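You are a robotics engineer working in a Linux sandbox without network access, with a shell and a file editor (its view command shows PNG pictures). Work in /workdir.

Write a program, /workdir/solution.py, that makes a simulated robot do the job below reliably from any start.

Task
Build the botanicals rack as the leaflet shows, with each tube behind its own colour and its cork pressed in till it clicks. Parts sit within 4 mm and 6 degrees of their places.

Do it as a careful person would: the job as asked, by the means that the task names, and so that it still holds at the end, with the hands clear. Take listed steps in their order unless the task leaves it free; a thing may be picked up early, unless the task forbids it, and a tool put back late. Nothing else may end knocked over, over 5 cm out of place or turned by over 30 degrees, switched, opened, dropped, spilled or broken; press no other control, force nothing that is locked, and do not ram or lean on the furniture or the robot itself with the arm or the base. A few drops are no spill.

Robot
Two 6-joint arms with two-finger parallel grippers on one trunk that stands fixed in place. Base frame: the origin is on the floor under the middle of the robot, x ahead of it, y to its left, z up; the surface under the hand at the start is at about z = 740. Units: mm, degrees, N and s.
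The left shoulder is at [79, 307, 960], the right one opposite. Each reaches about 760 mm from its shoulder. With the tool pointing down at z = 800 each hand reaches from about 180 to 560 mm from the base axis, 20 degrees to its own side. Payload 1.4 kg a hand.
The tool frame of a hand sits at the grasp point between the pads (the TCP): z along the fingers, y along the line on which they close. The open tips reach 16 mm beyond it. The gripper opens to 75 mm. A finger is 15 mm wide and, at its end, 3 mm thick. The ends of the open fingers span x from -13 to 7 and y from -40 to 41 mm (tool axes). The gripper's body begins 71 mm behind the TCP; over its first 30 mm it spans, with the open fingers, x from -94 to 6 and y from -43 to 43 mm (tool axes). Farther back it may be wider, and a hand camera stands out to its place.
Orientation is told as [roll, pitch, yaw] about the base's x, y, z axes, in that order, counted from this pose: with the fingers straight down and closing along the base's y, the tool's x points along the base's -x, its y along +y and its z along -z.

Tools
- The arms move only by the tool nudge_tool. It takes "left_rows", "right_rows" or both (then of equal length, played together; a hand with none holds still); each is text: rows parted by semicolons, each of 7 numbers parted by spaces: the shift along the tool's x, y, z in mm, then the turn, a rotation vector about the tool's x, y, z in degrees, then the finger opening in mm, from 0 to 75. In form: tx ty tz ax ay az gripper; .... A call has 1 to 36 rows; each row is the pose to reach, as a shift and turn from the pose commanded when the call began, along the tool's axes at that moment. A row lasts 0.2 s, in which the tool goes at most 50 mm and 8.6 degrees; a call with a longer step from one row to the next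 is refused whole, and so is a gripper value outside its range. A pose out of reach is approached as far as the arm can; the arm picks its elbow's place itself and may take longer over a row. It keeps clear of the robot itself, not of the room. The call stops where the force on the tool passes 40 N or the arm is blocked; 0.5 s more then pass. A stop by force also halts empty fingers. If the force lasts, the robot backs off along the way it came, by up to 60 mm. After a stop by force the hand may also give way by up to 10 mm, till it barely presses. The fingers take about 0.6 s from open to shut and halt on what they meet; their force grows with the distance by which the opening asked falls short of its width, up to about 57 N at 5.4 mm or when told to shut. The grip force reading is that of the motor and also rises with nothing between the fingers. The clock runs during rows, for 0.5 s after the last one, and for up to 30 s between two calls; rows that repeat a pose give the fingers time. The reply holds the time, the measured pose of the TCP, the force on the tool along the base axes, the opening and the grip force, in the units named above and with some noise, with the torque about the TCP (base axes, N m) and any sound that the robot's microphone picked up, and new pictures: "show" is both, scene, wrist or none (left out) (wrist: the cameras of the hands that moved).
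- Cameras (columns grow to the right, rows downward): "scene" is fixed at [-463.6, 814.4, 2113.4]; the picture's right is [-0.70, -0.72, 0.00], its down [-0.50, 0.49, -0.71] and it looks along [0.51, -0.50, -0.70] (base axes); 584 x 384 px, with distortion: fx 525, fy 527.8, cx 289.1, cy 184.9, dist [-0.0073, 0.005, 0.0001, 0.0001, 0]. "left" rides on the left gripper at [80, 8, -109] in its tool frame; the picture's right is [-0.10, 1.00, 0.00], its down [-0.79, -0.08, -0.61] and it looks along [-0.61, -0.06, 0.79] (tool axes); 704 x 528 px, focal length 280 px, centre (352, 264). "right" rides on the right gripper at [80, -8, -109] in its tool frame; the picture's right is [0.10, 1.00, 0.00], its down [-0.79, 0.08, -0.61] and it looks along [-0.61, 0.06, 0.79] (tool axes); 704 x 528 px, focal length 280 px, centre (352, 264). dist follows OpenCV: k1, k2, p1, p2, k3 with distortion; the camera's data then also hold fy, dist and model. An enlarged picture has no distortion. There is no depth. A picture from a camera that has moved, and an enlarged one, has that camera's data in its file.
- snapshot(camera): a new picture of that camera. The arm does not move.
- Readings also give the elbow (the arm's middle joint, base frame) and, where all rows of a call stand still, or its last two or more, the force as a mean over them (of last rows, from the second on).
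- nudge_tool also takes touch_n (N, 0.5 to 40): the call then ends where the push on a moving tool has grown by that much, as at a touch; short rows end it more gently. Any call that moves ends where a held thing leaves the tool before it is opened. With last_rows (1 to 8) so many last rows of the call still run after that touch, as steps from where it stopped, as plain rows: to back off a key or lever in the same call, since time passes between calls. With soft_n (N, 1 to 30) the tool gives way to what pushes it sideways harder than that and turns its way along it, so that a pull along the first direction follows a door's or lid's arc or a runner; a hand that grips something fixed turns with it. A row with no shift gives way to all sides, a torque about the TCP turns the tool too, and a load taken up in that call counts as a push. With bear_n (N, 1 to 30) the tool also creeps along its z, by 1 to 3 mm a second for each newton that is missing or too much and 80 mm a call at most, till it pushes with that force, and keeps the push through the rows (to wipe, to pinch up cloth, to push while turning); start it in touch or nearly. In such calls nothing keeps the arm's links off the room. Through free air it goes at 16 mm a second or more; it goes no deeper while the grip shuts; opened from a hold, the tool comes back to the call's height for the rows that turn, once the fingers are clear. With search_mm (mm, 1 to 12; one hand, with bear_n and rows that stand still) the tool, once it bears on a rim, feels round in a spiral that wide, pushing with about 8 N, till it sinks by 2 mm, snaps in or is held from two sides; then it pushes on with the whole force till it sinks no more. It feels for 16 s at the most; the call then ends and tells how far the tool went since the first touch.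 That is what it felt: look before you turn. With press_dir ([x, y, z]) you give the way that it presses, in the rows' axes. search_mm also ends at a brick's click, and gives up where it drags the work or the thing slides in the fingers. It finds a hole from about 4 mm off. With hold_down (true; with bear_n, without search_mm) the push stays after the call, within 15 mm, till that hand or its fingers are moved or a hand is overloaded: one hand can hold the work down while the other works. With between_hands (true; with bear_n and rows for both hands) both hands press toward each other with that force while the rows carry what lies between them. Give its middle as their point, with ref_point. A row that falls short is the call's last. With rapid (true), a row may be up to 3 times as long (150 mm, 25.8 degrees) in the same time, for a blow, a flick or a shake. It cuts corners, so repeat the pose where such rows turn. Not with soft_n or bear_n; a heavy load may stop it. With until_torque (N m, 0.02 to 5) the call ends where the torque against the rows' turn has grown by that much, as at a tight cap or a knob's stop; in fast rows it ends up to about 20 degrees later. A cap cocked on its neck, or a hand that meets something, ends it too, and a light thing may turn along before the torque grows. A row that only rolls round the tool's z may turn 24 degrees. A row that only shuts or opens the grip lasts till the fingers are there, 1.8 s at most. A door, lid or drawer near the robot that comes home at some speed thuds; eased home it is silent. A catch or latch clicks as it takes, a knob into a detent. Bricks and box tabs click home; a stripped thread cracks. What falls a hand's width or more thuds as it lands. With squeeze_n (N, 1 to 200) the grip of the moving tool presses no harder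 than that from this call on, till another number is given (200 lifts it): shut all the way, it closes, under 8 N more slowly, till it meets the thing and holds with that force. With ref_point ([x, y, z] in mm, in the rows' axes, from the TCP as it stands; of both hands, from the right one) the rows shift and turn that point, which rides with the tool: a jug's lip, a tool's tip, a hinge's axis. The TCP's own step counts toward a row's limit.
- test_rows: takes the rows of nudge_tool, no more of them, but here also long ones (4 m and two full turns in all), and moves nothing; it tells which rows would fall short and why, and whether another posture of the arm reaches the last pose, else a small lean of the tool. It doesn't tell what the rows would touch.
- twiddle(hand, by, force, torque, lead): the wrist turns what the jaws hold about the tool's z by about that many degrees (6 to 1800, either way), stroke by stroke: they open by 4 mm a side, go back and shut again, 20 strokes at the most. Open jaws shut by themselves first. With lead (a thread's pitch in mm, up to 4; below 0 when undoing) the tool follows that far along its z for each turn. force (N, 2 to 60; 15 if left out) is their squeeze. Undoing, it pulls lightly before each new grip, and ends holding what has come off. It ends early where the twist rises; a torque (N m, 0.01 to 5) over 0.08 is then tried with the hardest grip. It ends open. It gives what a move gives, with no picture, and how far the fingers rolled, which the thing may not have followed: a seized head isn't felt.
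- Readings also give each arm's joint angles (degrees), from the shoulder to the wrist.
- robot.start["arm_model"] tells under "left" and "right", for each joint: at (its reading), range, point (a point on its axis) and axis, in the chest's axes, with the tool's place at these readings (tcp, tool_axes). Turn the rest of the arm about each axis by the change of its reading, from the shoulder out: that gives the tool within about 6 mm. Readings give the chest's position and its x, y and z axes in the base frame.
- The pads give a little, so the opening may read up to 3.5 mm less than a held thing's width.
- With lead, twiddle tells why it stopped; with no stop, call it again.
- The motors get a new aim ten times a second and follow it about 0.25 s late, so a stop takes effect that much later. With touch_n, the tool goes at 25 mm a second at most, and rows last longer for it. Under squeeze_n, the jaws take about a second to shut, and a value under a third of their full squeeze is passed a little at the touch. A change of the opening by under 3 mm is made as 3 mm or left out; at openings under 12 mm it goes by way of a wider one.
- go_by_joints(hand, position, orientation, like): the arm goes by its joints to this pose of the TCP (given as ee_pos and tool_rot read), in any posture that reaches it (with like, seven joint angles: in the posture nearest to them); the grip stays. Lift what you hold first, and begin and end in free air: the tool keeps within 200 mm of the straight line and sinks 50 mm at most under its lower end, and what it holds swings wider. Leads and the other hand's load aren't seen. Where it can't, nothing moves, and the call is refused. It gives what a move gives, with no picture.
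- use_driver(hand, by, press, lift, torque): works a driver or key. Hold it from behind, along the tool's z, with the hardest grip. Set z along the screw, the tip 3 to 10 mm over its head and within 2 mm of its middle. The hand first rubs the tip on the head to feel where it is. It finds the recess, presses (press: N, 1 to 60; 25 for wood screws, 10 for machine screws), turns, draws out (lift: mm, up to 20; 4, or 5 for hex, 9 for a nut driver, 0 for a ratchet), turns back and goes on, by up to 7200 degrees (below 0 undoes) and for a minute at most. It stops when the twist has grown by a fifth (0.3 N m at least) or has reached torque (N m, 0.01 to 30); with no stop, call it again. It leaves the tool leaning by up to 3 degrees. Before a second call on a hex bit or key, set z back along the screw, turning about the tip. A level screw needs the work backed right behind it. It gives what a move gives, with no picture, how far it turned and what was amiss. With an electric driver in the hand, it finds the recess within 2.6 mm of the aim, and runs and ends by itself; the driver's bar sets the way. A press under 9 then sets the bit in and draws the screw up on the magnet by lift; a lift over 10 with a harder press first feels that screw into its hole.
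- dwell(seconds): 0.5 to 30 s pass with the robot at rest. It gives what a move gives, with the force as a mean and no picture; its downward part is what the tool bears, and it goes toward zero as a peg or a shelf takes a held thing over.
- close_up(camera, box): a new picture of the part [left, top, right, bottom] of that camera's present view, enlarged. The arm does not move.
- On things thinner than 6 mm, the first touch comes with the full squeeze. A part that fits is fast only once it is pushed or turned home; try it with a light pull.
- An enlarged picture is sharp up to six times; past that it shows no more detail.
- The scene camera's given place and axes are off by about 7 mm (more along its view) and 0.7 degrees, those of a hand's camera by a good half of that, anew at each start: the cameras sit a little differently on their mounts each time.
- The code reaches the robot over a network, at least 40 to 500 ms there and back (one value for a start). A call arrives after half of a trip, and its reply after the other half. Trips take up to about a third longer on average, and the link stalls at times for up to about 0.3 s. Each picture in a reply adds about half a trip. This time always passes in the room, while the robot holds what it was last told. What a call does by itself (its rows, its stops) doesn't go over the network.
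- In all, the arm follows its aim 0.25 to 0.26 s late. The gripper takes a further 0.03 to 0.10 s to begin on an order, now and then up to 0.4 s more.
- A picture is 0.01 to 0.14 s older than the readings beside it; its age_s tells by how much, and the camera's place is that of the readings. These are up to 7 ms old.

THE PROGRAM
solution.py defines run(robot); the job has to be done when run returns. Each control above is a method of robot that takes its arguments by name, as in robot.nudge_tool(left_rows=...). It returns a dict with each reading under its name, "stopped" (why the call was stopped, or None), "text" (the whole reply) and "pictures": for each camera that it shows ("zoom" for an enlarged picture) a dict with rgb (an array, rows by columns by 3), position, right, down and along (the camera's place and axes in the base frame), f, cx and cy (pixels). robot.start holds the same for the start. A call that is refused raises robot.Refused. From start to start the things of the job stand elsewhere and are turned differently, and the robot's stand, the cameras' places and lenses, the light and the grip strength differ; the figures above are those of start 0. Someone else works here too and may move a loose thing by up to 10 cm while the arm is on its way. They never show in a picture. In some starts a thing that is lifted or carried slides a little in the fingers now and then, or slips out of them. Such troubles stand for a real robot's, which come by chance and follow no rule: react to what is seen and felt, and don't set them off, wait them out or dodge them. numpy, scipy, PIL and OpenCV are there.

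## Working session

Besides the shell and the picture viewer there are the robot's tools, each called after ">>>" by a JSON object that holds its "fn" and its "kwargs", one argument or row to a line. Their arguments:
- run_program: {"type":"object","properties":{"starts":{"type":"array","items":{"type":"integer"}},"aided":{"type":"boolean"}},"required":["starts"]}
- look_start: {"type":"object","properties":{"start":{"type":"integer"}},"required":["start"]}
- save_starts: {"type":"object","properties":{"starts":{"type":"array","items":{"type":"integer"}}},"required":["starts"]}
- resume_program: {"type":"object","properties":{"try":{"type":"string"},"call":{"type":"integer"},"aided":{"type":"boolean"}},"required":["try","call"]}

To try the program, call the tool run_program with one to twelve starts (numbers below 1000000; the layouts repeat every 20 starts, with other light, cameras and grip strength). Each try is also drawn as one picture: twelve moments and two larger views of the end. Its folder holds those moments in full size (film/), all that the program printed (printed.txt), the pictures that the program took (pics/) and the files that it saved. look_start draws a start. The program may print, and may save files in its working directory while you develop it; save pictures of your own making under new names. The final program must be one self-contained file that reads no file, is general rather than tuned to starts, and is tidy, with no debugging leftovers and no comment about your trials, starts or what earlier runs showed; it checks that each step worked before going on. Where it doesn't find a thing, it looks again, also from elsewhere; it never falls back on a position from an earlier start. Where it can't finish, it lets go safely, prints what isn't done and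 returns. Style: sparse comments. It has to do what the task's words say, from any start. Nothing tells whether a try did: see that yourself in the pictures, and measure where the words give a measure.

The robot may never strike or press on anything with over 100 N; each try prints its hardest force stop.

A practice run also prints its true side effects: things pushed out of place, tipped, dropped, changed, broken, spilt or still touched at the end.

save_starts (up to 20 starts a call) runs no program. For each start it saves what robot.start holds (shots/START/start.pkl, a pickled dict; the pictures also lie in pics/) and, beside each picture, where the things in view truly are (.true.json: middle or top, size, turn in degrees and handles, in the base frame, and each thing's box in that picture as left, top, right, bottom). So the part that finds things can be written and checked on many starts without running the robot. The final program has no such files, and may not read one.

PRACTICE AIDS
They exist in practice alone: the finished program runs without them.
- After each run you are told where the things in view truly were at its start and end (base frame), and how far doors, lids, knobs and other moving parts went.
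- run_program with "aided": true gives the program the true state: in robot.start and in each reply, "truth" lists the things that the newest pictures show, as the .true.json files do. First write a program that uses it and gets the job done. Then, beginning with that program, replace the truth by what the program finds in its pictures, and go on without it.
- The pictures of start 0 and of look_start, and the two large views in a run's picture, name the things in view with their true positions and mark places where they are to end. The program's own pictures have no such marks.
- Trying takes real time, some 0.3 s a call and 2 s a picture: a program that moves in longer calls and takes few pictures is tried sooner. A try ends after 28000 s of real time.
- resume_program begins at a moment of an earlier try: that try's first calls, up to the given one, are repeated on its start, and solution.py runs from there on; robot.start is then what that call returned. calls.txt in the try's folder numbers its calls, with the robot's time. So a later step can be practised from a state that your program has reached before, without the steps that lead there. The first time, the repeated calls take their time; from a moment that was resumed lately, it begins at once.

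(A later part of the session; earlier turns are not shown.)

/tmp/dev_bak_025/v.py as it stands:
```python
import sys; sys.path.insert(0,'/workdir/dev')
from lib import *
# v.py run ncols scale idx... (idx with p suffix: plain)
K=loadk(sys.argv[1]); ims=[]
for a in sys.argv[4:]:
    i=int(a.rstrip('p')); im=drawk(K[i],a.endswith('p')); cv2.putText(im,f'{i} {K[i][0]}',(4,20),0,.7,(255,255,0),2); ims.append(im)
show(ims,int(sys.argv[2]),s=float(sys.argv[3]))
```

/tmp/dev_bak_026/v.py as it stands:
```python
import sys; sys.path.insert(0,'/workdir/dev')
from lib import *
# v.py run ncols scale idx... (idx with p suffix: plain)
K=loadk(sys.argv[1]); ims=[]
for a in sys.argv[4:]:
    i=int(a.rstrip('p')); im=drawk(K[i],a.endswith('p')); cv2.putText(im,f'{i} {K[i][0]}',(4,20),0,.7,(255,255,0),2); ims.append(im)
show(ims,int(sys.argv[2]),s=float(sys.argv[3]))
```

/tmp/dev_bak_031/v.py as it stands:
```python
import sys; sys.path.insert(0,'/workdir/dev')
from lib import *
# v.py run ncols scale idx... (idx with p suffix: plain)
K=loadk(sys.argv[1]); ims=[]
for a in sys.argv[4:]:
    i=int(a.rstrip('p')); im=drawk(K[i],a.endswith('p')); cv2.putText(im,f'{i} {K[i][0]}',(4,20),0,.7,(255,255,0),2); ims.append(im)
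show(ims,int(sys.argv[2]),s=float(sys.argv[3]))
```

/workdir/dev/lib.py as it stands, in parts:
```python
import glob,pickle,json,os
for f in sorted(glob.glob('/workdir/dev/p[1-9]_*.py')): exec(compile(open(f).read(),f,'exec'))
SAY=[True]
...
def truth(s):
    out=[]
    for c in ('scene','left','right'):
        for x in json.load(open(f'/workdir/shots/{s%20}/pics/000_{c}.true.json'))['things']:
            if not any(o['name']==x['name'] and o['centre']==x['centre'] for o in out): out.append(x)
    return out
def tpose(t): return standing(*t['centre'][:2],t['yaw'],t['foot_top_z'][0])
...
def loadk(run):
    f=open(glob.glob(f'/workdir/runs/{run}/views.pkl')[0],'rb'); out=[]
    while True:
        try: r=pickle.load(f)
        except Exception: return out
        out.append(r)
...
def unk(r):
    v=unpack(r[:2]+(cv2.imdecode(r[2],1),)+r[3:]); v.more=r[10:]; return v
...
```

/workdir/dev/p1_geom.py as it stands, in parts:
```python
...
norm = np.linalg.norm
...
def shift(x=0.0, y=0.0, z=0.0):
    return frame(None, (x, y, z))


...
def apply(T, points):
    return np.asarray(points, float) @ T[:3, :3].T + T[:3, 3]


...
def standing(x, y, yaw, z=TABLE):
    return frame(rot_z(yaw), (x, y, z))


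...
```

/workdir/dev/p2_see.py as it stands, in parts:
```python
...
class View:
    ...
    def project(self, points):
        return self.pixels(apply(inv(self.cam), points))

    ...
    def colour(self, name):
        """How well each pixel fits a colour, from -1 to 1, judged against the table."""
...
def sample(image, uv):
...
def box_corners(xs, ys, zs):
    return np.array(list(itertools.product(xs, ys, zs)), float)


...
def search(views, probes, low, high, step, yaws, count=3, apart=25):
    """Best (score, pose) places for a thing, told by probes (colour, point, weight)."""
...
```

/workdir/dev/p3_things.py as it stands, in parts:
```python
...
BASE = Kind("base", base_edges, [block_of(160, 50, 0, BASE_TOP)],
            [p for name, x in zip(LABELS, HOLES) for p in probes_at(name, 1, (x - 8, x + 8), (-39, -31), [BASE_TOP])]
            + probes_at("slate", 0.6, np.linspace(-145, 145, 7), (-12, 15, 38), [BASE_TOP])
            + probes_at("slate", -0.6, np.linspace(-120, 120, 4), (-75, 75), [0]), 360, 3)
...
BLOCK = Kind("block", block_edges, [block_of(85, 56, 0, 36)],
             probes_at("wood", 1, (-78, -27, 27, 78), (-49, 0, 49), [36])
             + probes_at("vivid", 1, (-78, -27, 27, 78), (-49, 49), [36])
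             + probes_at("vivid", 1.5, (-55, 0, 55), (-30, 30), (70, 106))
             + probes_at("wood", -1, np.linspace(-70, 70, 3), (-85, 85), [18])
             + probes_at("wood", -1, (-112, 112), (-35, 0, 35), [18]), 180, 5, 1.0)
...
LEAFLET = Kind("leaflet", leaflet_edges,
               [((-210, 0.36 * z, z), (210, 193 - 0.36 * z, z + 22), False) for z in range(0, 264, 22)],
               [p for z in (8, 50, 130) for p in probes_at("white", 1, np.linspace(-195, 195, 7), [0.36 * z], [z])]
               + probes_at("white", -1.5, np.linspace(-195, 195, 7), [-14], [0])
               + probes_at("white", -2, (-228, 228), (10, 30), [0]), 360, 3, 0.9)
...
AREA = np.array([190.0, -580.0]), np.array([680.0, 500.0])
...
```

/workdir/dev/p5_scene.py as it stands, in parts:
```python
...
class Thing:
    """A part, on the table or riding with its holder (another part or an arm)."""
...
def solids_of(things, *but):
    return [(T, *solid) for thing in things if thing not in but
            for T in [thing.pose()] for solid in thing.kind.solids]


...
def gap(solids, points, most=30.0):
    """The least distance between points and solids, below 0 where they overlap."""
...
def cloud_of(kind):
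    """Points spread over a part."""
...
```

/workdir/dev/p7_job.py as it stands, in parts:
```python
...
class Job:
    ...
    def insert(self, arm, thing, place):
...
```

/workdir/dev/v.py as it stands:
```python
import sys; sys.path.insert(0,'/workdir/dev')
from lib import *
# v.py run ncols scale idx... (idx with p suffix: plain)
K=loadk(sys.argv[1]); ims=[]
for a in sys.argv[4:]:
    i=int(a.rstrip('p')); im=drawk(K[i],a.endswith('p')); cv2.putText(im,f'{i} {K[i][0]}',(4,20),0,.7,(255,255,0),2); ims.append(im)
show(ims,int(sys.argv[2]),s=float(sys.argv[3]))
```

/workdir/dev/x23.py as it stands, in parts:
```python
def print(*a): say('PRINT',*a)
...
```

View /tmp/m.png

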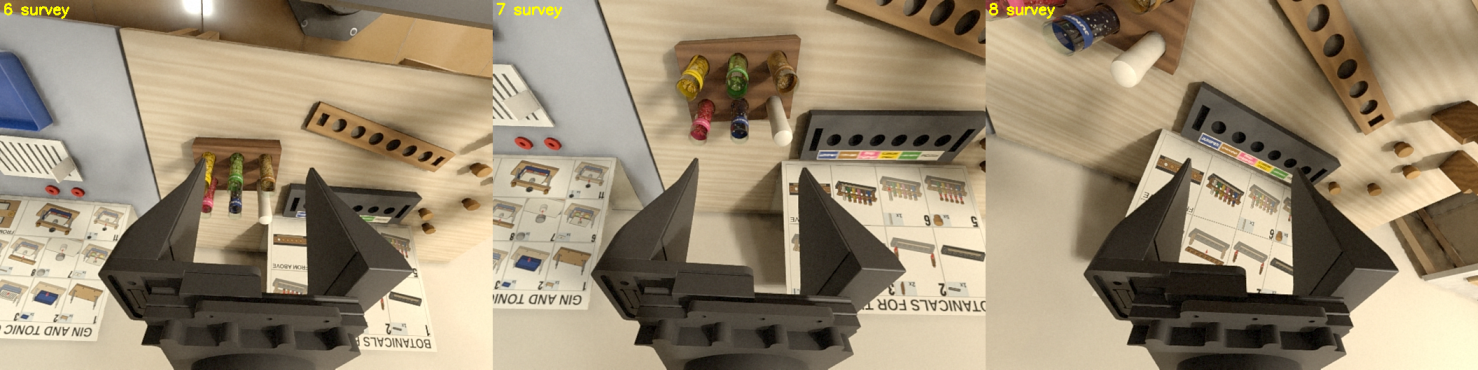

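```bash
cd /workdir && for s in 151 152 156 157 159 160; do tail -1 runs/040_start$s/log.txt | cut -c1-80; done; cat dev/p3_things.py | sed -n 1,189p | grep -n "class Kind" ; sed -n '/^class Kind/,$p' dev/p3_things.py; sed -n '/^class View/,/^def sample/p' dev/p2_see.py | head -110; sed -n '/^def search(/,/^def /p' dev/p2_see.py
```

```text
 #19 snapshot 
  find cork cork 0.77 0.95 [444.1 205.8 740.4] 0.00 0.05
  find rail rail 0.51 0.71 [347.6 101.6 739.3] 90.01 0.09
  learn right True 0.99 473
 #19 snapshot 
  @11 survey
100:class Kind:
class Kind:
    """What one sort of part looks like. Its look repeats every period degrees (0: round)."""

    def __init__(self, name, edges, solids, probes, period, turn_step=0, sure=1.1):
        self.name, self.edges, self.solids, self.probes = name, edges, solids, probes
        self.period, self.sure = period, sure
        self.righted, self.rest = None, np.eye(4)
        self.least = 0.35 if name in ("block", "tube") else 0.5
        self.yaws = np.arange(0, period, turn_step) if period else [0]
        self.corners = np.vstack([box_corners(*zip(low, high)) for low, high, _ in solids])
        self.height = self.corners[:, 2].max()
        self.apart = 22 if self.corners[:, 0].max() < 50 else 60
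        turns = np.arange(-3, 4) * turn_step / 2.5 if period else [0]
        self.steps = step_grid([0], [0], turns, np.arange(-12, 13, 3), np.arange(-12, 13, 3), [0])


def posed(kind, rest, probes=(), period=360, turn_step=10, sure=1.1):
    """A kind of part that is not upright; rest is its old frame in the new one."""
    corners = [apply(rest, box_corners(*zip(low, high))) for low, high, _ in kind.solids]
    fallen = Kind(kind.name, lambda eye: moved(rest, kind.edges(apply(inv(rest), eye))),
                  [(points.min(0), points.max(0), not period) for points in corners], probes, period, turn_step, sure)
    fallen.righted, fallen.rest = kind, rest
    return fallen


def toppled(kind, spin, *looks):
    """A kind of part that has turned by spin and then fallen toward x."""
    rest = frame(np.round(rot_y(90) @ rot_z(spin)))
    return posed(kind, shift(-kind.height / 2, 0, -apply(rest, kind.corners)[:, 2].min()) @ rest, *looks)


BASE = Kind("base", base_edges, [block_of(160, 50, 0, BASE_TOP)],
            [p for name, x in zip(LABELS, HOLES) for p in probes_at(name, 1, (x - 8, x + 8), (-39, -31), [BASE_TOP])]
            + probes_at("slate", 0.6, np.linspace(-145, 145, 7), (-12, 15, 38), [BASE_TOP])
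            + probes_at("slate", -0.6, np.linspace(-120, 120, 4), (-75, 75), [0]), 360, 3)
RAIL = Kind("rail", rail_edges, [block_of(160, 25, 0, 12)],
            probes_at("wood", 1, np.linspace(-152, 152, 9), (-19, 19), [12])
            + probes_at("wood", -1, np.linspace(-150, 150, 7), (-42, 42), [6])
            + probes_at("wood", -2, (-176, 176), (-12, 12), [6]), 180, 3, 1.4)
BLOCK = Kind("block", block_edges, [block_of(85, 56, 0, 36)],
             probes_at("wood", 1, (-78, -27, 27, 78), (-49, 0, 49), [36])
             + probes_at("vivid", 1, (-78, -27, 27, 78), (-49, 49), [36])
             + probes_at("vivid", 1.5, (-55, 0, 55), (-30, 30), (70, 106))
             + probes_at("wood", -1, np.linspace(-70, 70, 3), (-85, 85), [18])
             + probes_at("wood", -1, (-112, 112), (-35, 0, 35), [18]), 180, 5, 1.0)
SIDE = Kind("side", side_edges, [block_of(7, 25, 0, SHOULDER), block_of(7, 11.1, SHOULDER, 92)],
            probes_at("wood", 1, [0], (-20, 0, 20), (6, 40, 72)) + probes_at("wood", 2, [0], [0], [88])
            + probes_at("wood", -0.4, (-24, 24), (-12, 12), (6, 72))
            + probes_at("wood", -0.4, [0], (-42, 42), (6, 72)), 180, 15, 1.2)
CORK = Kind("cork", cork_edges, [rod(9.8, 0, 11), rod(13.5, 11, 26)],
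            ring("wood", 1, 8, 22) + ring("wood", -0.75, 26, 16, 8), 0, 0, 1.3)
TUBE = Kind("tube", tube_edges, [rod(12.7, 0, 125)], upright_rod("odd"), 0)
PESTLE = Kind("pestle", pestle_edges, [rod(12.2, 0, 100), rod(13, 100, 137)], upright_rod(OWN), 0)
LEAFLET = Kind("leaflet", leaflet_edges,
               [((-210, 0.36 * z, z), (210, 193 - 0.36 * z, z + 22), False) for z in range(0, 264, 22)],
               [p for z in (8, 50, 130) for p in probes_at("white", 1, np.linspace(-195, 195, 7), [0.36 * z], [z])]
               + probes_at("white", -1.5, np.linspace(-195, 195, 7), [-14], [0])
               + probes_at("white", -2, (-228, 228), (10, 30), [0]), 360, 3, 0.9)
LEAFLET.yaws = np.arange(-130, -49, 3)
PLATFORM = Kind("platform", None, [((-90, -440, -150), (157, 440, -98), False)], [], 0)
FLAT_SIDE = toppled(SIDE, 0, probes_at("wood", 1, (-39, -8, 24), (-18, 0, 18), [10]) + probes_at("wood", 2, [39], [0], [10])
                    + probes_at("wood", -1, (-39, 24), (-38, 38), [7]) + probes_at("wood", -1, (-59, 46), (-22, 22), [7]),
                    360, 10, 1.2)
EDGEWISE_SIDE = toppled(SIDE, 90, probes_at("wood", 1, (-39, -8, 24), [0], (6, 25, 45)) + probes_at("wood", 2, [40], [0], [28])
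                        + probes_at("wood", -0.5, (-39, 24), (-24, 24), (4, 48)) + probes_at("wood", -1, (-62, 62), [0], (4, 48)),
                        360, 10, 1.2)
LYING_CORK = toppled(CORK, 0, ring("wood", 1, 7, 16) + ring("wood", -0.75, 27, 13, 8), 360, 90, 1.3)
UPENDED_CORK = toppled(LYING_CORK, 0, ring("wood", 1, 7, 12) + ring("wood", -0.75, 26, 10, 8), 0, 0, 1.3)
LYING_TUBE = toppled(TUBE, 0, lying_rod("odd"))
LYING_PESTLE = toppled(PESTLE, 0, lying_rod(OWN))
FALLEN = [FLAT_SIDE, EDGEWISE_SIDE, LYING_CORK, UPENDED_CORK, LYING_TUBE, LYING_PESTLE]
AREA = np.array([190.0, -580.0]), np.array([680.0, 500.0])
ON_TABLE = np.diag(1 / np.r_[0.5 * DEG, 0.5 * DEG, 10 * DEG, 15, 15, 3] ** 2)
AROUND = step_grid([0], [0], range(-24, 25, 8), range(-16, 17, 4), range(-16, 17, 4), [0])
PUSHES = step_grid([0], [0], [0], np.arange(-108, 109, 4), np.arange(-108, 109, 4), [0])


def fit_standing(view, kind, T, solids=(), prior=ON_TABLE):
    """Finds a thing that stands within about 12 mm of T."""
    T = snap([view], T, kind.edges, kind.steps, solids, 3)
    return fit_pose([view], T, kind.edges, prior, (6, 4, 3, 2, 2), solids)


def search_base(view, solids=()):
    best = None
    for _, T in search([view], BASE.probes, (220, -300), (680, 260), 4, BASE.yaws, 2):
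        fit = fit_pose([view], T, base_edges, spread(4, 20), (14, 10, 7, 5, 3, 2, 2), solids)
        if best is None or fit.good * fit.count > best.good * best.count:
            best = fit
    return best
class View:
    """A hand camera's picture; cam is the best guess of where it was taken."""

    def __init__(self, picture, hand, q, tool, width):
        self.rgb = picture["rgb"].astype(np.float32)
        self.f = picture["f"]
        self.centre = np.array([picture["cx"], picture["cy"]]) - 0.5
        self.size = np.array(self.rgb.shape[1::-1])
        self.hand, self.q, self.tool, self.width = hand, q, tool, width
        self.cam = self.mount = self.free = None
        self.grey = self.rgb @ np.float32([0.35, 0.5, 0.15])
        soft = np.log(cv2.GaussianBlur(self.rgb, (0, 0), 0.9) + 4)
        self.tones = soft @ np.float32([[0.35, 1, 0], [0.5, -1, 1], [0.15, 0, -1]])
        self.warm = self.tones[..., 1] + self.tones[..., 2]
        self.table, self.maps = None, {}

    def pixels(self, X):
        return X[..., :2] / np.maximum(X[..., 2:], 1) * self.f + self.centre

    def project(self, points):
        return self.pixels(apply(inv(self.cam), points))

    def on_level(self, uv, z):
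        ray = self.cam[:3, :3] @ np.r_[(np.asarray(uv) - self.centre) / self.f, 1]
        return self.cam[:3, 3] + ray * (z - self.cam[2, 3]) / min(ray[2], -1e-3)

    def set_mount(self, mount):
        """Also marks the pixels that the gripper hides."""
        self.mount = mount
        hidden = np.zeros(self.rgb.shape[:2], np.uint8)
        for part in gripper_parts(self.width, SIGN[self.hand]):
            uv = np.clip(self.pixels(apply(inv(mount), part)), -9000, 9000)
            cv2.fillConvexPoly(hidden, cv2.convexHull(np.int32(uv.round())), 1)
        grow = 2 * int(self.f / 200) + 3
        self.free = 1 - cv2.dilate(hidden, np.ones((grow, grow), np.uint8)).astype(np.float32)

    def table_tone(self):
        """Brightness, red over green and green over blue (logarithms) of the bare table."""
        uv, seen = self.level(TABLE, np.array([230.0, -420.0]), (55, 140), 6)
        tones = sample(self.tones, uv)[seen > 0.9]
        if len(tones) < 60:
            tones = self.tones.reshape(-1, 3)[::50]
        low, high = np.percentile(tones[:, 0], [45, 85])
        return np.median(tones[(tones[:, 0] >= low) & (tones[:, 0] <= high)], 0)

    def colour(self, name):
        """How well each pixel fits a colour, from -1 to 1, judged against the table."""
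        if name not in self.maps:
            if self.table is None:
                self.table = self.table_tone()
            fit = np.min(COLOURS[name](*np.moveaxis(self.tones - self.table, -1, 0)), axis=0)
            self.maps[name] = np.clip(fit * 10, -1, 1).astype(np.float32)
        return self.maps[name]

    def level(self, z, corner, shape, step):
        """Pixels of a level grid at height z, and where that grid is in sight."""
        grid = np.moveaxis(np.indices(shape), 0, -1) * step + corner
        X = apply(inv(self.cam), np.dstack([grid, np.full(shape, z)]))
        uv = self.pixels(X)
        return uv, sample(self.free, uv) * (X[..., 2] > 20)


def sample(image, uv):
def search(views, probes, low, high, step, yaws, count=3, apart=25):
    """Best (score, pose) places for a thing, told by probes (colour, point, weight)."""
    pad = int(max(norm(p[:2]) for _, p, _ in probes) / step) + 2
    shape = np.int32((np.array(high) - low) / step) + 1
    levels = {}
    for name, z in {(name, p[2]) for name, p, _ in probes}:
        total, votes = 0, 0
        for view in views:
            uv, seen = view.level(TABLE + z, np.array(low) - pad * step, tuple(shape + 2 * pad), step)
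            total, votes = total + sample(view.colour(name), uv) * seen, votes + seen
        levels[name, z] = total / np.maximum(votes, 1)
    scores = np.zeros((len(yaws), *shape), np.float32)
    for score, yaw in zip(scores, yaws):
        cells = np.int32(np.round(apply(frame(rot_z(yaw)), [p for _, p, _ in probes]) / step)) + pad
        for (name, p, weight), (i, j, _) in zip(probes, cells):
            score += weight * levels[name, p[2]][i:i + shape[0], j:j + shape[1]]
    best, turn = cv2.GaussianBlur(scores.max(0), (0, 0), 0.7), scores.argmax(0)
    found = []
    for _ in range(count):
        i, j = np.unravel_index(best.argmax(), best.shape)
        found.append((best[i, j] / sum(abs(w) for _, _, w in probes),
                      standing(low[0] + i * step, low[1] + j * step, yaws[turn[i, j]])))
        cv2.circle(best, (int(j), int(i)), int(apart / step), -1e3, -1)
    return found


def probes_at(name, weight, xs, ys, zs):
```

```bash
cd /workdir && sed -n '/^COLOURS/,/^}/p' dev/p2_see.py; cat > /tmp/t98.py <<'EOF'
import sys; sys.path.insert(0,'/workdir/dev')
from lib import *
import re as _re
SAY[0]=False
for d in sorted(glob.glob('/workdir/runs/0[34]*/views.pkl')):
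    run=d.split('/')[-2]
    log=open(d.replace('views.pkl','log.txt')).read()
    m=_re.search(r'TRUE filling block \[(\S+) (\S+) \S+\] (\S+)',log)
    K=loadk(run)[:12]
    if not m or len(K)<12 or any(k[0]!='survey' for k in K): continue
    V=[unk(k) for k in K]; T=standing(*map(float,m.groups()))
    r=search(V,BLOCK.probes,*AREA,4,BLOCK.yaws,3,60)
    P=apply(T,box_corners((-78,-27,27,78),(-49,0,49),[36])); t=[]
    for v in V:
        uv=v.project(P); ok=sample(v.free,uv)>.9; v.colour('wood')
        t+=list((sample(v.tones,uv)-v.table)[ok])
    print(run,[(round(float(s),2),round(norm((S-T)[:2,3]))) for s,S in r],np.percentile(t,[25,50,75],axis=0).T.round(2).tolist(), V[7].table.round(2))
EOF
python3 /tmp/t98.py
```

```text
COLOURS = {
    "slate": lambda v, r, g: (-0.4 - v, 0.1 - r - g, r + 0.35, g + 0.45),
    "wood": lambda v, r, g: (2 * r + 0.3 * np.clip(v, -1.2, 0) - 0.225, g - 0.02, (1.05 - g) / 2),
    "vivid": lambda v, r, g: (np.hypot(r, 0.7 * g) - 0.28,),
    "odd": lambda v, r, g: (np.maximum(np.hypot(r, 0.7 * g) - 0.22, -0.7 - v),),
    "blue": lambda v, r, g: (-0.38 - g, -0.05 - r),
    "brown": lambda v, r, g: (r - 0.08, g - 0.3, 0.95 - g),
    "pink": lambda v, r, g: (r - 0.2, -0.05 - g),
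    "yellow": lambda v, r, g: (g - 0.85, r + 0.2, 0.25 - r),
    "green": lambda v, r, g: (-0.22 - r, g - 0.15),
    "white": lambda v, r, g: (v + 0.7, -0.06 - r - g, r + 0.3, g + 0.35),
}
032_start104 [(0.43, 7), (0.14, 58), (0.1, 281)] [[-1.29, -0.84, -0.62], [0.08, 0.23, 0.33], [0.1, 0.3, 0.36]] [4.7  0.16 0.26]
034_start111 [(0.41, 7), (0.19, 55), (0.14, 68)] [[-1.29, -0.81, -0.53], [0.16, 0.27, 0.34], [0.12, 0.26, 0.36]] [4.76 0.15 0.3 ]
035_start140 [(0.56, 6), (0.34, 60), (0.18, 56)] [[-0.98, -0.78, -0.51], [0.13, 0.27, 0.31], [0.26, 0.31, 0.42]] [4.62 0.16 0.24]
035_start141 [(0.47, 14), (0.22, 75), (0.16, 55)] [[-0.99, -0.74, -0.41], [0.01, 0.25, 0.3], [0.02, 0.28, 0.34]] [4.82 0.11 0.26]
035_start142 [(0.59, 23), (0.33, 83), (0.2, 68)] [[-1.32, -0.86, -0.57], [0.08, 0.26, 0.35], [0.22, 0.35, 0.49]] [4.66 0.13 0.31]
035_start143 [(0.43, 13), (0.28, 74), (0.15, 102)] [[-1.01, -0.8, -0.47], [0.04, 0.17, 0.31], [0.05, 0.29, 0.35]] [4.72 0.13 0.27]
035_start145 [(0.49, 11), (0.17, 71), (0.14, 62)] [[-0.86, -0.69, -0.48], [0.05, 0.25, 0.3], [0.04, 0.19, 0.29]] [4.49 0.13 0.3 ]
035_start146 [(0.5, 15), (0.24, 72), (0.19, 64)] [[-1.12, -0.84, -0.31], [0.0, 0.27, 0.34], [0.02, 0.3, 0.37]] [4.6  0.16 0.27]
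035_start147 [(0.51, 5), (0.2, 64), (0.19, 65)] [[-1.09, -0.88, -0.75], [0.2, 0.29, 0.33], [0.18, 0.28, 0.36]] [4.87 0.17 0.23]
036_start140 [(0.56, 6), (0.34, 60), (0.19, 56)] [[-0.99, -0.79, -0.5], [0.13, 0.28, 0.32], [0.26, 0.31, 0.42]] [4.61 0.16 0.24]
036_start141 [(0.47, 12), (0.24, 73), (0.16, 59)] [[-0.98, -0.74, -0.45], [0.01, 0.25, 0.3], [0.02, 0.29, 0.34]] [4.82 0.11 0.26]
036_start142 [(0.59, 23), (0.33, 83), (0.2, 68)] [[-1.3, -0.85, -0.62], [0.07, 0.26, 0.35], [0.22, 0.39, 0.49]] [4.66 0.13 0.3 ]
036_start143 [(0.44, 13), (0.27, 74), (0.15, 102)] [[-1.0, -0.81, -0.48], [0.03, 0.17, 0.3], [0.03, 0.28, 0.36]] [4.72 0.13 0.27]
036_start145 [(0.49, 11), (0.16, 71), (0.15, 62)] [[-0.86, -0.69, -0.5], [0.05, 0.25, 0.3], [0.05, 0.2, 0.3]] [4.49 0.13 0.3 ]
036_start146 [(0.5, 15), (0.24, 72), (0.19, 67)] [[-1.11, -0.82, -0.26], [0.0, 0.27, 0.35], [0.02, 0.3, 0.36]] [4.59 0.16 0.27]
037_start140 [(0.54, 9), (0.24, 57), (0.18, 69)] [[-0.98, -0.76, -0.52], [0.21, 0.29, 0.33], [0.26, 0.31, 0.36]] [4.48 0.16 0.25]
038_start143 [(0.64, 13), (0.34, 69), (0.24, 54)] [[-0.95, -0.68, -0.36], [0.05, 0.19, 0.31], [0.04, 0.25, 0.36]] [4.65 0.13 0.28]
039_start140 [(0.54, 7), (0.25, 55), (0.2, 61)] [[-0.96, -0.78, -0.53], [0.2, 0.3, 0.32], [0.26, 0.31, 0.36]] [4.48 0.16 0.25]
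040_start150 [(0.54, 20), (0.39, 78), (0.2, 74)] [[-1.15, -0.88, -0.41], [0.01, 0.18, 0.32], [0.07, 0.33, 0.45]] [4.51 0.15 0.31]
040_start152 [(0.56, 13), (0.32, 50), (0.19, 55)] [[-1.05, -0.82, -0.53], [0.15, 0.29, 0.36], [0.27, 0.36, 0.45]] [4.49 0.16 0.34]
040_start153 [(0.54, 3), (0.26, 62), (0.18, 69)] [[-1.13, -0.79, -0.51], [0.14, 0.26, 0.32], [0.25, 0.31, 0.38]] [4.61 0.15 0.3 ]
040_start154 [(0.5, 7), (0.25, 72), (0.17, 75)] [[-1.18, -0.79, -0.57], [0.16, 0.27, 0.3], [0.17, 0.29, 0.34]] [4.87 0.12 0.28]
040_start155 [(0.4, 16), (0.14, 64), (0.09, 76)] [[-1.01, -0.69, -0.41], [0.04, 0.19, 0.28], [0.07, 0.24, 0.32]] [4.83 0.13 0.24]
040_start156 [(0.46, 14), (0.26, 75), (0.17, 86)] [[-0.89, -0.68, -0.38], [0.03, 0.23, 0.31], [0.01, 0.22, 0.29]] [4.73 0.12 0.25]
040_start158 [(0.41, 6), (0.16, 65), (0.13, 64)] [[-0.93, -0.73, -0.5], [0.15, 0.25, 0.29], [0.14, 0.27, 0.3]] [4.75 0.17 0.33]
040_start160 [(0.54, 9), (0.31, 67), (0.23, 52)] [[-0.95, -0.79, -0.54], [0.13, 0.27, 0.3], [0.29, 0.35, 0.46]] [4.88 0.14 0.31]
040_start161 [(0.46, 12), (0.21, 73), (0.16, 60)] [[-0.89, -0.73, -0.36], [0.02, 0.25, 0.29], [0.04, 0.27, 0.34]] [4.89 0.1  0.19]
```

```bash
cd /workdir && python3 - <<'EOF'
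import sys; sys.path.insert(0,'/workdir/dev')
from lib import *
for s in range(20):
    t=truth(s); b=[x for x in t if 'base' in x['name']][0]
    L=[x for x in t if x['name']=='leaflet']
    out=[]
    for l in L:
        T=standing(*l['centre'][:2],l['yaw'])@shift(y=-96.5)
        out.append((T[:2,3].round().tolist(),l['yaw'],round(gap(solids_of([Thing(BASE,tpose(b))]),apply(T,cloud_of(LEAFLET)),200))))
    print(s,b['centre'][:2],out)
EOF
grep -h "find leaflet" runs/040*/log.txt | awk '$4+$5>0.95' | cut -c23-80; grep -n "stopped in" runs/040_start158/log.txt | sed 's/stopped in.*measured one//' | cut -c1-200
```

```text
0 [469.0, -28.0] []
1 [406.0, -49.0] [([537.0, 22.0], -94.0, 70)]
2 [478.0, 29.0] []
3 [424.0, -121.0] []
4 [413.0, -100.0] []
5 [465.0, 38.0] []
6 [494.0, -12.0] []
7 [366.0, -41.0] []
8 [482.0, -58.0] []
9 [500.0, 30.0] []
10 [470.0, -48.0] []
11 [460.0, -34.0] []
12 [426.0, 6.0] []
13 [499.0, 6.0] []
14 [434.0, -8.0] []
15 [494.0, -17.0] []
16 [505.0, -3.0] []
17 [460.0, -48.0] [([583.0, -16.0], -94.0, 70)]
18 [520.0, -49.0] []
19 [505.0, 13.0] []
 0.53 0.90 [613.6 93.4 740.0] -99.66 0.09
 0.49 0.56 [596.8 17.8 740.4] -99.44 0.01
 0.53 0.68 [566.4 64.2 740.2] -85.13 0.18
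 0.58 0.68 [649.1 112.8 739.5] -90.48 0.10
 0.60 0.72 [548.1 -36.2 740.9] -89.35 0.35
 0.49 0.56 [222.4 -555.8 740.0] -90.06 0.02
 0.61 0.84 [619.4 -118.6 741.8] -89.65 0.48
 0.62 0.88 [610.4 -114.5 740.0] -85.00 0.21
 0.56 0.44 [571.9 -32.9 739.1] -95.15 0.06
 0.59 0.58 [575.4 -39.1 741.2] -95.70 0.53
 0.56 0.57 [210.0 -558.6 740.0] -89.99 0.02
 0.61 0.79 [529.9 24.7 740.2] -94.28 0.21
662: #265 r 7 [53.8 -0.6 86.7 -0.0 0.3 -0.0 41.0]  -> [391.7 -268.7 873.9] F [-0.7 -0.1 3.0] w 41.00 
663:TROUBLE the right arm was stopped on its way: 
1232: #489 r 7 [44.2 1.8 69.9 -0.0 0.4 0.1 41.0]  -> [390.5 -264.2 873.5] F [-0.8 -0.1 2.1] w 41.00 
1233:TROUBLE the right arm was stopped on its way: 
1976: #801 r 3 [0.0 0.0 0.0 0.0 0.0 0.0 41.0]  -> [463.4 -393.0 824.7] F [-0.7 0.0 0.8] w 40.60 
```

```bash
cd /workdir && grep -n -B7 "TROUBLE the rail" runs/040_start161/log.txt runs/040_start158/log.txt -h | cut -c1-170; grep -n "learn\|TROUBLE" runs/040_start155/log.txt | head -14 | tr '\n' ';'; echo; n=$(grep -n "PLAN white" runs/040_start153/log.txt | head -1 | cut -d: -f1); tail -n +$n runs/040_start153/log.txt | grep -n "PLAN\|TROUBLE\|grasp\|  stand\|  close\|OPEN\|  held\|TRUE pestle\|occupied\|  tube\|find white\|@.*held\|@.*stand" | cut -c1-120 | head -50
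```

```text
440-travel right [267.0 -18.0 798.0]
441-   TRUE holed rail [286.0 -81.0 746.0] -92.00 [740.0, 752.0]
442- #167 r 6 [-1.0 -0.7 60.2 0.5 -0.0 0.3 70.0]  -> [276.0 -8.0 803.0] F [0.2 0.5 0.6] w 69.90  
443- #168 snapshot 
444-  refind rail 0.51 0.85 0.69 0.57 0.83 0.82 0.62 0.65 0.65 0.63 0.63 0.51
445-  @34 stand
446-  stand rail 0.85 186 [-0.0 0.3 -0.2 -60.4 -9.6 -0.2]
447:TROUBLE the rail is not where it was
--
400-travel right [335.0 -63.0 798.0]
401-   TRUE holed rail [396.0 -22.0 746.0] 77.00 [740.0, 752.0]
402- #157 r 6 [29.6 0.3 52.7 -0.3 0.2 -0.2 70.0]  -> [336.5 -57.3 801.2] F [0.9 -0.8 0.2] w 70.10  
403- #158 snapshot 
404-  refind rail 0.13 0.89 0.21 0.24 0.15 0.15 0.21 0.20 0.28 0.27 0.16 0.14
405-  @34 stand
406-  stand rail 0.89 192 [0.1 0.2 -0.5 4.7 -47.3 -1.4]
407:TROUBLE the rail is not where it was
33:  learn left True 0.66 296;34:  learn left False 0.92 496;35:  learn left False 0.89 515;36:  learn left False 0.92 473;37:  learn left True 1.00 458;38:  learn left True 0.90 504;39:TROUBLE the base was not seen well enough;55:  learn left True 0.92 272;56:  learn left True 0.88 505;57:  learn left True 0.95 526;58:  learn left True 0.96 526;73:  learn right True 1.00 332;74:  learn right True 0.99 515;75:  learn right True 1.00 526;
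1:PLAN white right 60.00 16.67
8:  @108 stand
9:  stand block 0.81 59 [-0.0 0.0 -0.2 1.4 -3.7 0.2]
19:  close white 0.75 142 [-0.6 -0.2 0.0 0.1 -0.6 1.1]
33:grasp miss [1.2 1.0 -0.4] 24.80
36:   TRUE pestle [530.0 -265.0 851.0] -100.00 [783.0, 920.0]
39:  held 0.56 75 1 [-0.4 -0.2 -0.0 0.5 -1.1 -23.1]
40:  @110 held
42:   TRUE pestle [532.0 -265.0 853.0] -100.00 [784.0, 921.0]
46:   TRUE pestle [530.0 -265.0 847.0] -100.00 [778.0, 916.0]
49:   TRUE pestle [529.0 -265.0 843.0] -100.00 [775.0, 912.0]
52:   TRUE pestle [529.0 -265.0 839.0] -100.00 [771.0, 908.0]
55:   TRUE pestle [529.0 -266.0 836.0] -100.00 [767.0, 905.0]
58:   TRUE pestle [529.0 -266.0 834.0] -100.00 [765.0, 903.0]
61:   TRUE pestle [529.0 -266.0 829.0] -100.00 [760.0, 898.0]
63:   TRUE pestle [529.0 -266.0 827.0] -100.00 [758.0, 896.0]
65:   TRUE pestle [529.0 -266.0 825.0] -100.00 [756.0, 894.0]
67:   TRUE pestle [529.0 -266.0 823.0] -100.00 [754.0, 892.0]
69:   TRUE pestle [529.0 -266.0 820.0] -100.00 [751.0, 889.0]
71:   TRUE pestle [529.0 -266.0 817.0] -100.00 [748.0, 886.0]
78:OPEN white [-1.6 -0.6] [-3.5 0.5 -23.2]
80:TROUBLE the white has slipped
125:  occupied [2.2 2.8 2.4 3.4 3.9 3.7]
127:  find white pestle 0.67 0.35 [279.0 -539.4 740.2] -0.00 0.21
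128:  find white pestle 0.64 0.31 [279.0 -559.6 739.8] 0.00 0.22
129:  find white pestle 0.63 0.35 [279.0 -519.5 739.4] 0.00 0.24
130:  find white f5 0.68 0.79 [322.9 -585.5 767.7] 93.49 20.61
131:  find white f5 0.61 0.37 [278.9 -528.8 740.8] 89.69 0.01
132:  find white f5 0.47 0.26 [274.6 -461.0 740.1] -123.10 0.03
139:  refind white 0.16
140:  @123 stand
141:  stand white 0.16 102 [0.0 0.0 9.5 2.8 4.5 -0.1]
142:TROUBLE the white is not where it was
187:  refind white 0.11
188:  occupied [2.2 2.8 2.6 3.3 3.8 3.4]
190:  find white pestle 0.61 0.10 [273.9 -583.8 739.2] 0.00 0.11
191:  find white pestle 0.55 0.07 [272.1 -554.7 740.1] 0.00 0.01
192:  find white pestle 0.54 0.08 [273.9 -489.8 740.0] -0.00 0.00
193:  find white f5 0.70 0.36 [268.6 -522.6 740.0] -96.19 0.00
194:  find white f5 0.55 0.45 [334.4 -482.9 740.2] -179.60 0.01
195:  find white f5 0.49 0.27 [320.3 -595.1 740.0] -43.06 0.00
197:TROUBLE no white was found within reach
242:  occupied [2.1 2.9 2.2 3.6 4.5 3.7]
243:  tube 0 white [0.0]
245:PLAN white right 60.00 13.68
250:  @148 stand
251:  stand block 0.77 61 [-0.0 0.1 0.0 0.9 -3.0 0.7]
261:  close white 0.75 142 [0.1 -0.0 0.0 0.2 0.4 1.4]
269:grasp miss [-0.7 -0.3 -0.6] 24.80
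272:   TRUE pestle [527.0 -266.0 850.0] -100.00 [781.0, 918.0]
```

```bash
cd /workdir && grep -A1 "  held" runs/040_start153/log.txt | tail -14 | grep -v "^--" | tr '\n' ' '; python3 dev/v.py 040_start153 3 0.6 110 110p 109 118p 117p 151
```

```text
  held 0.56 75 1 [-0.4 -0.2 -0.0 0.5 -1.1 -23.1]   @110 held   held 0.52 75 1 [-0.3 0.2 0.0 -0.4 -1.0 2.3]   @150 held   held 0.46 72 1 [-0.2 -0.1 0.0 -0.1 -2.2 2.0]   @151 held   held 0.48 147 2 [-0.4 -0.3 0.0 0.0 -1.4 2.3]   @152 held   held 0.51 216 3 [-0.8 -0.3 0.0 0.0 -2.3 2.4]   @153 held 
```

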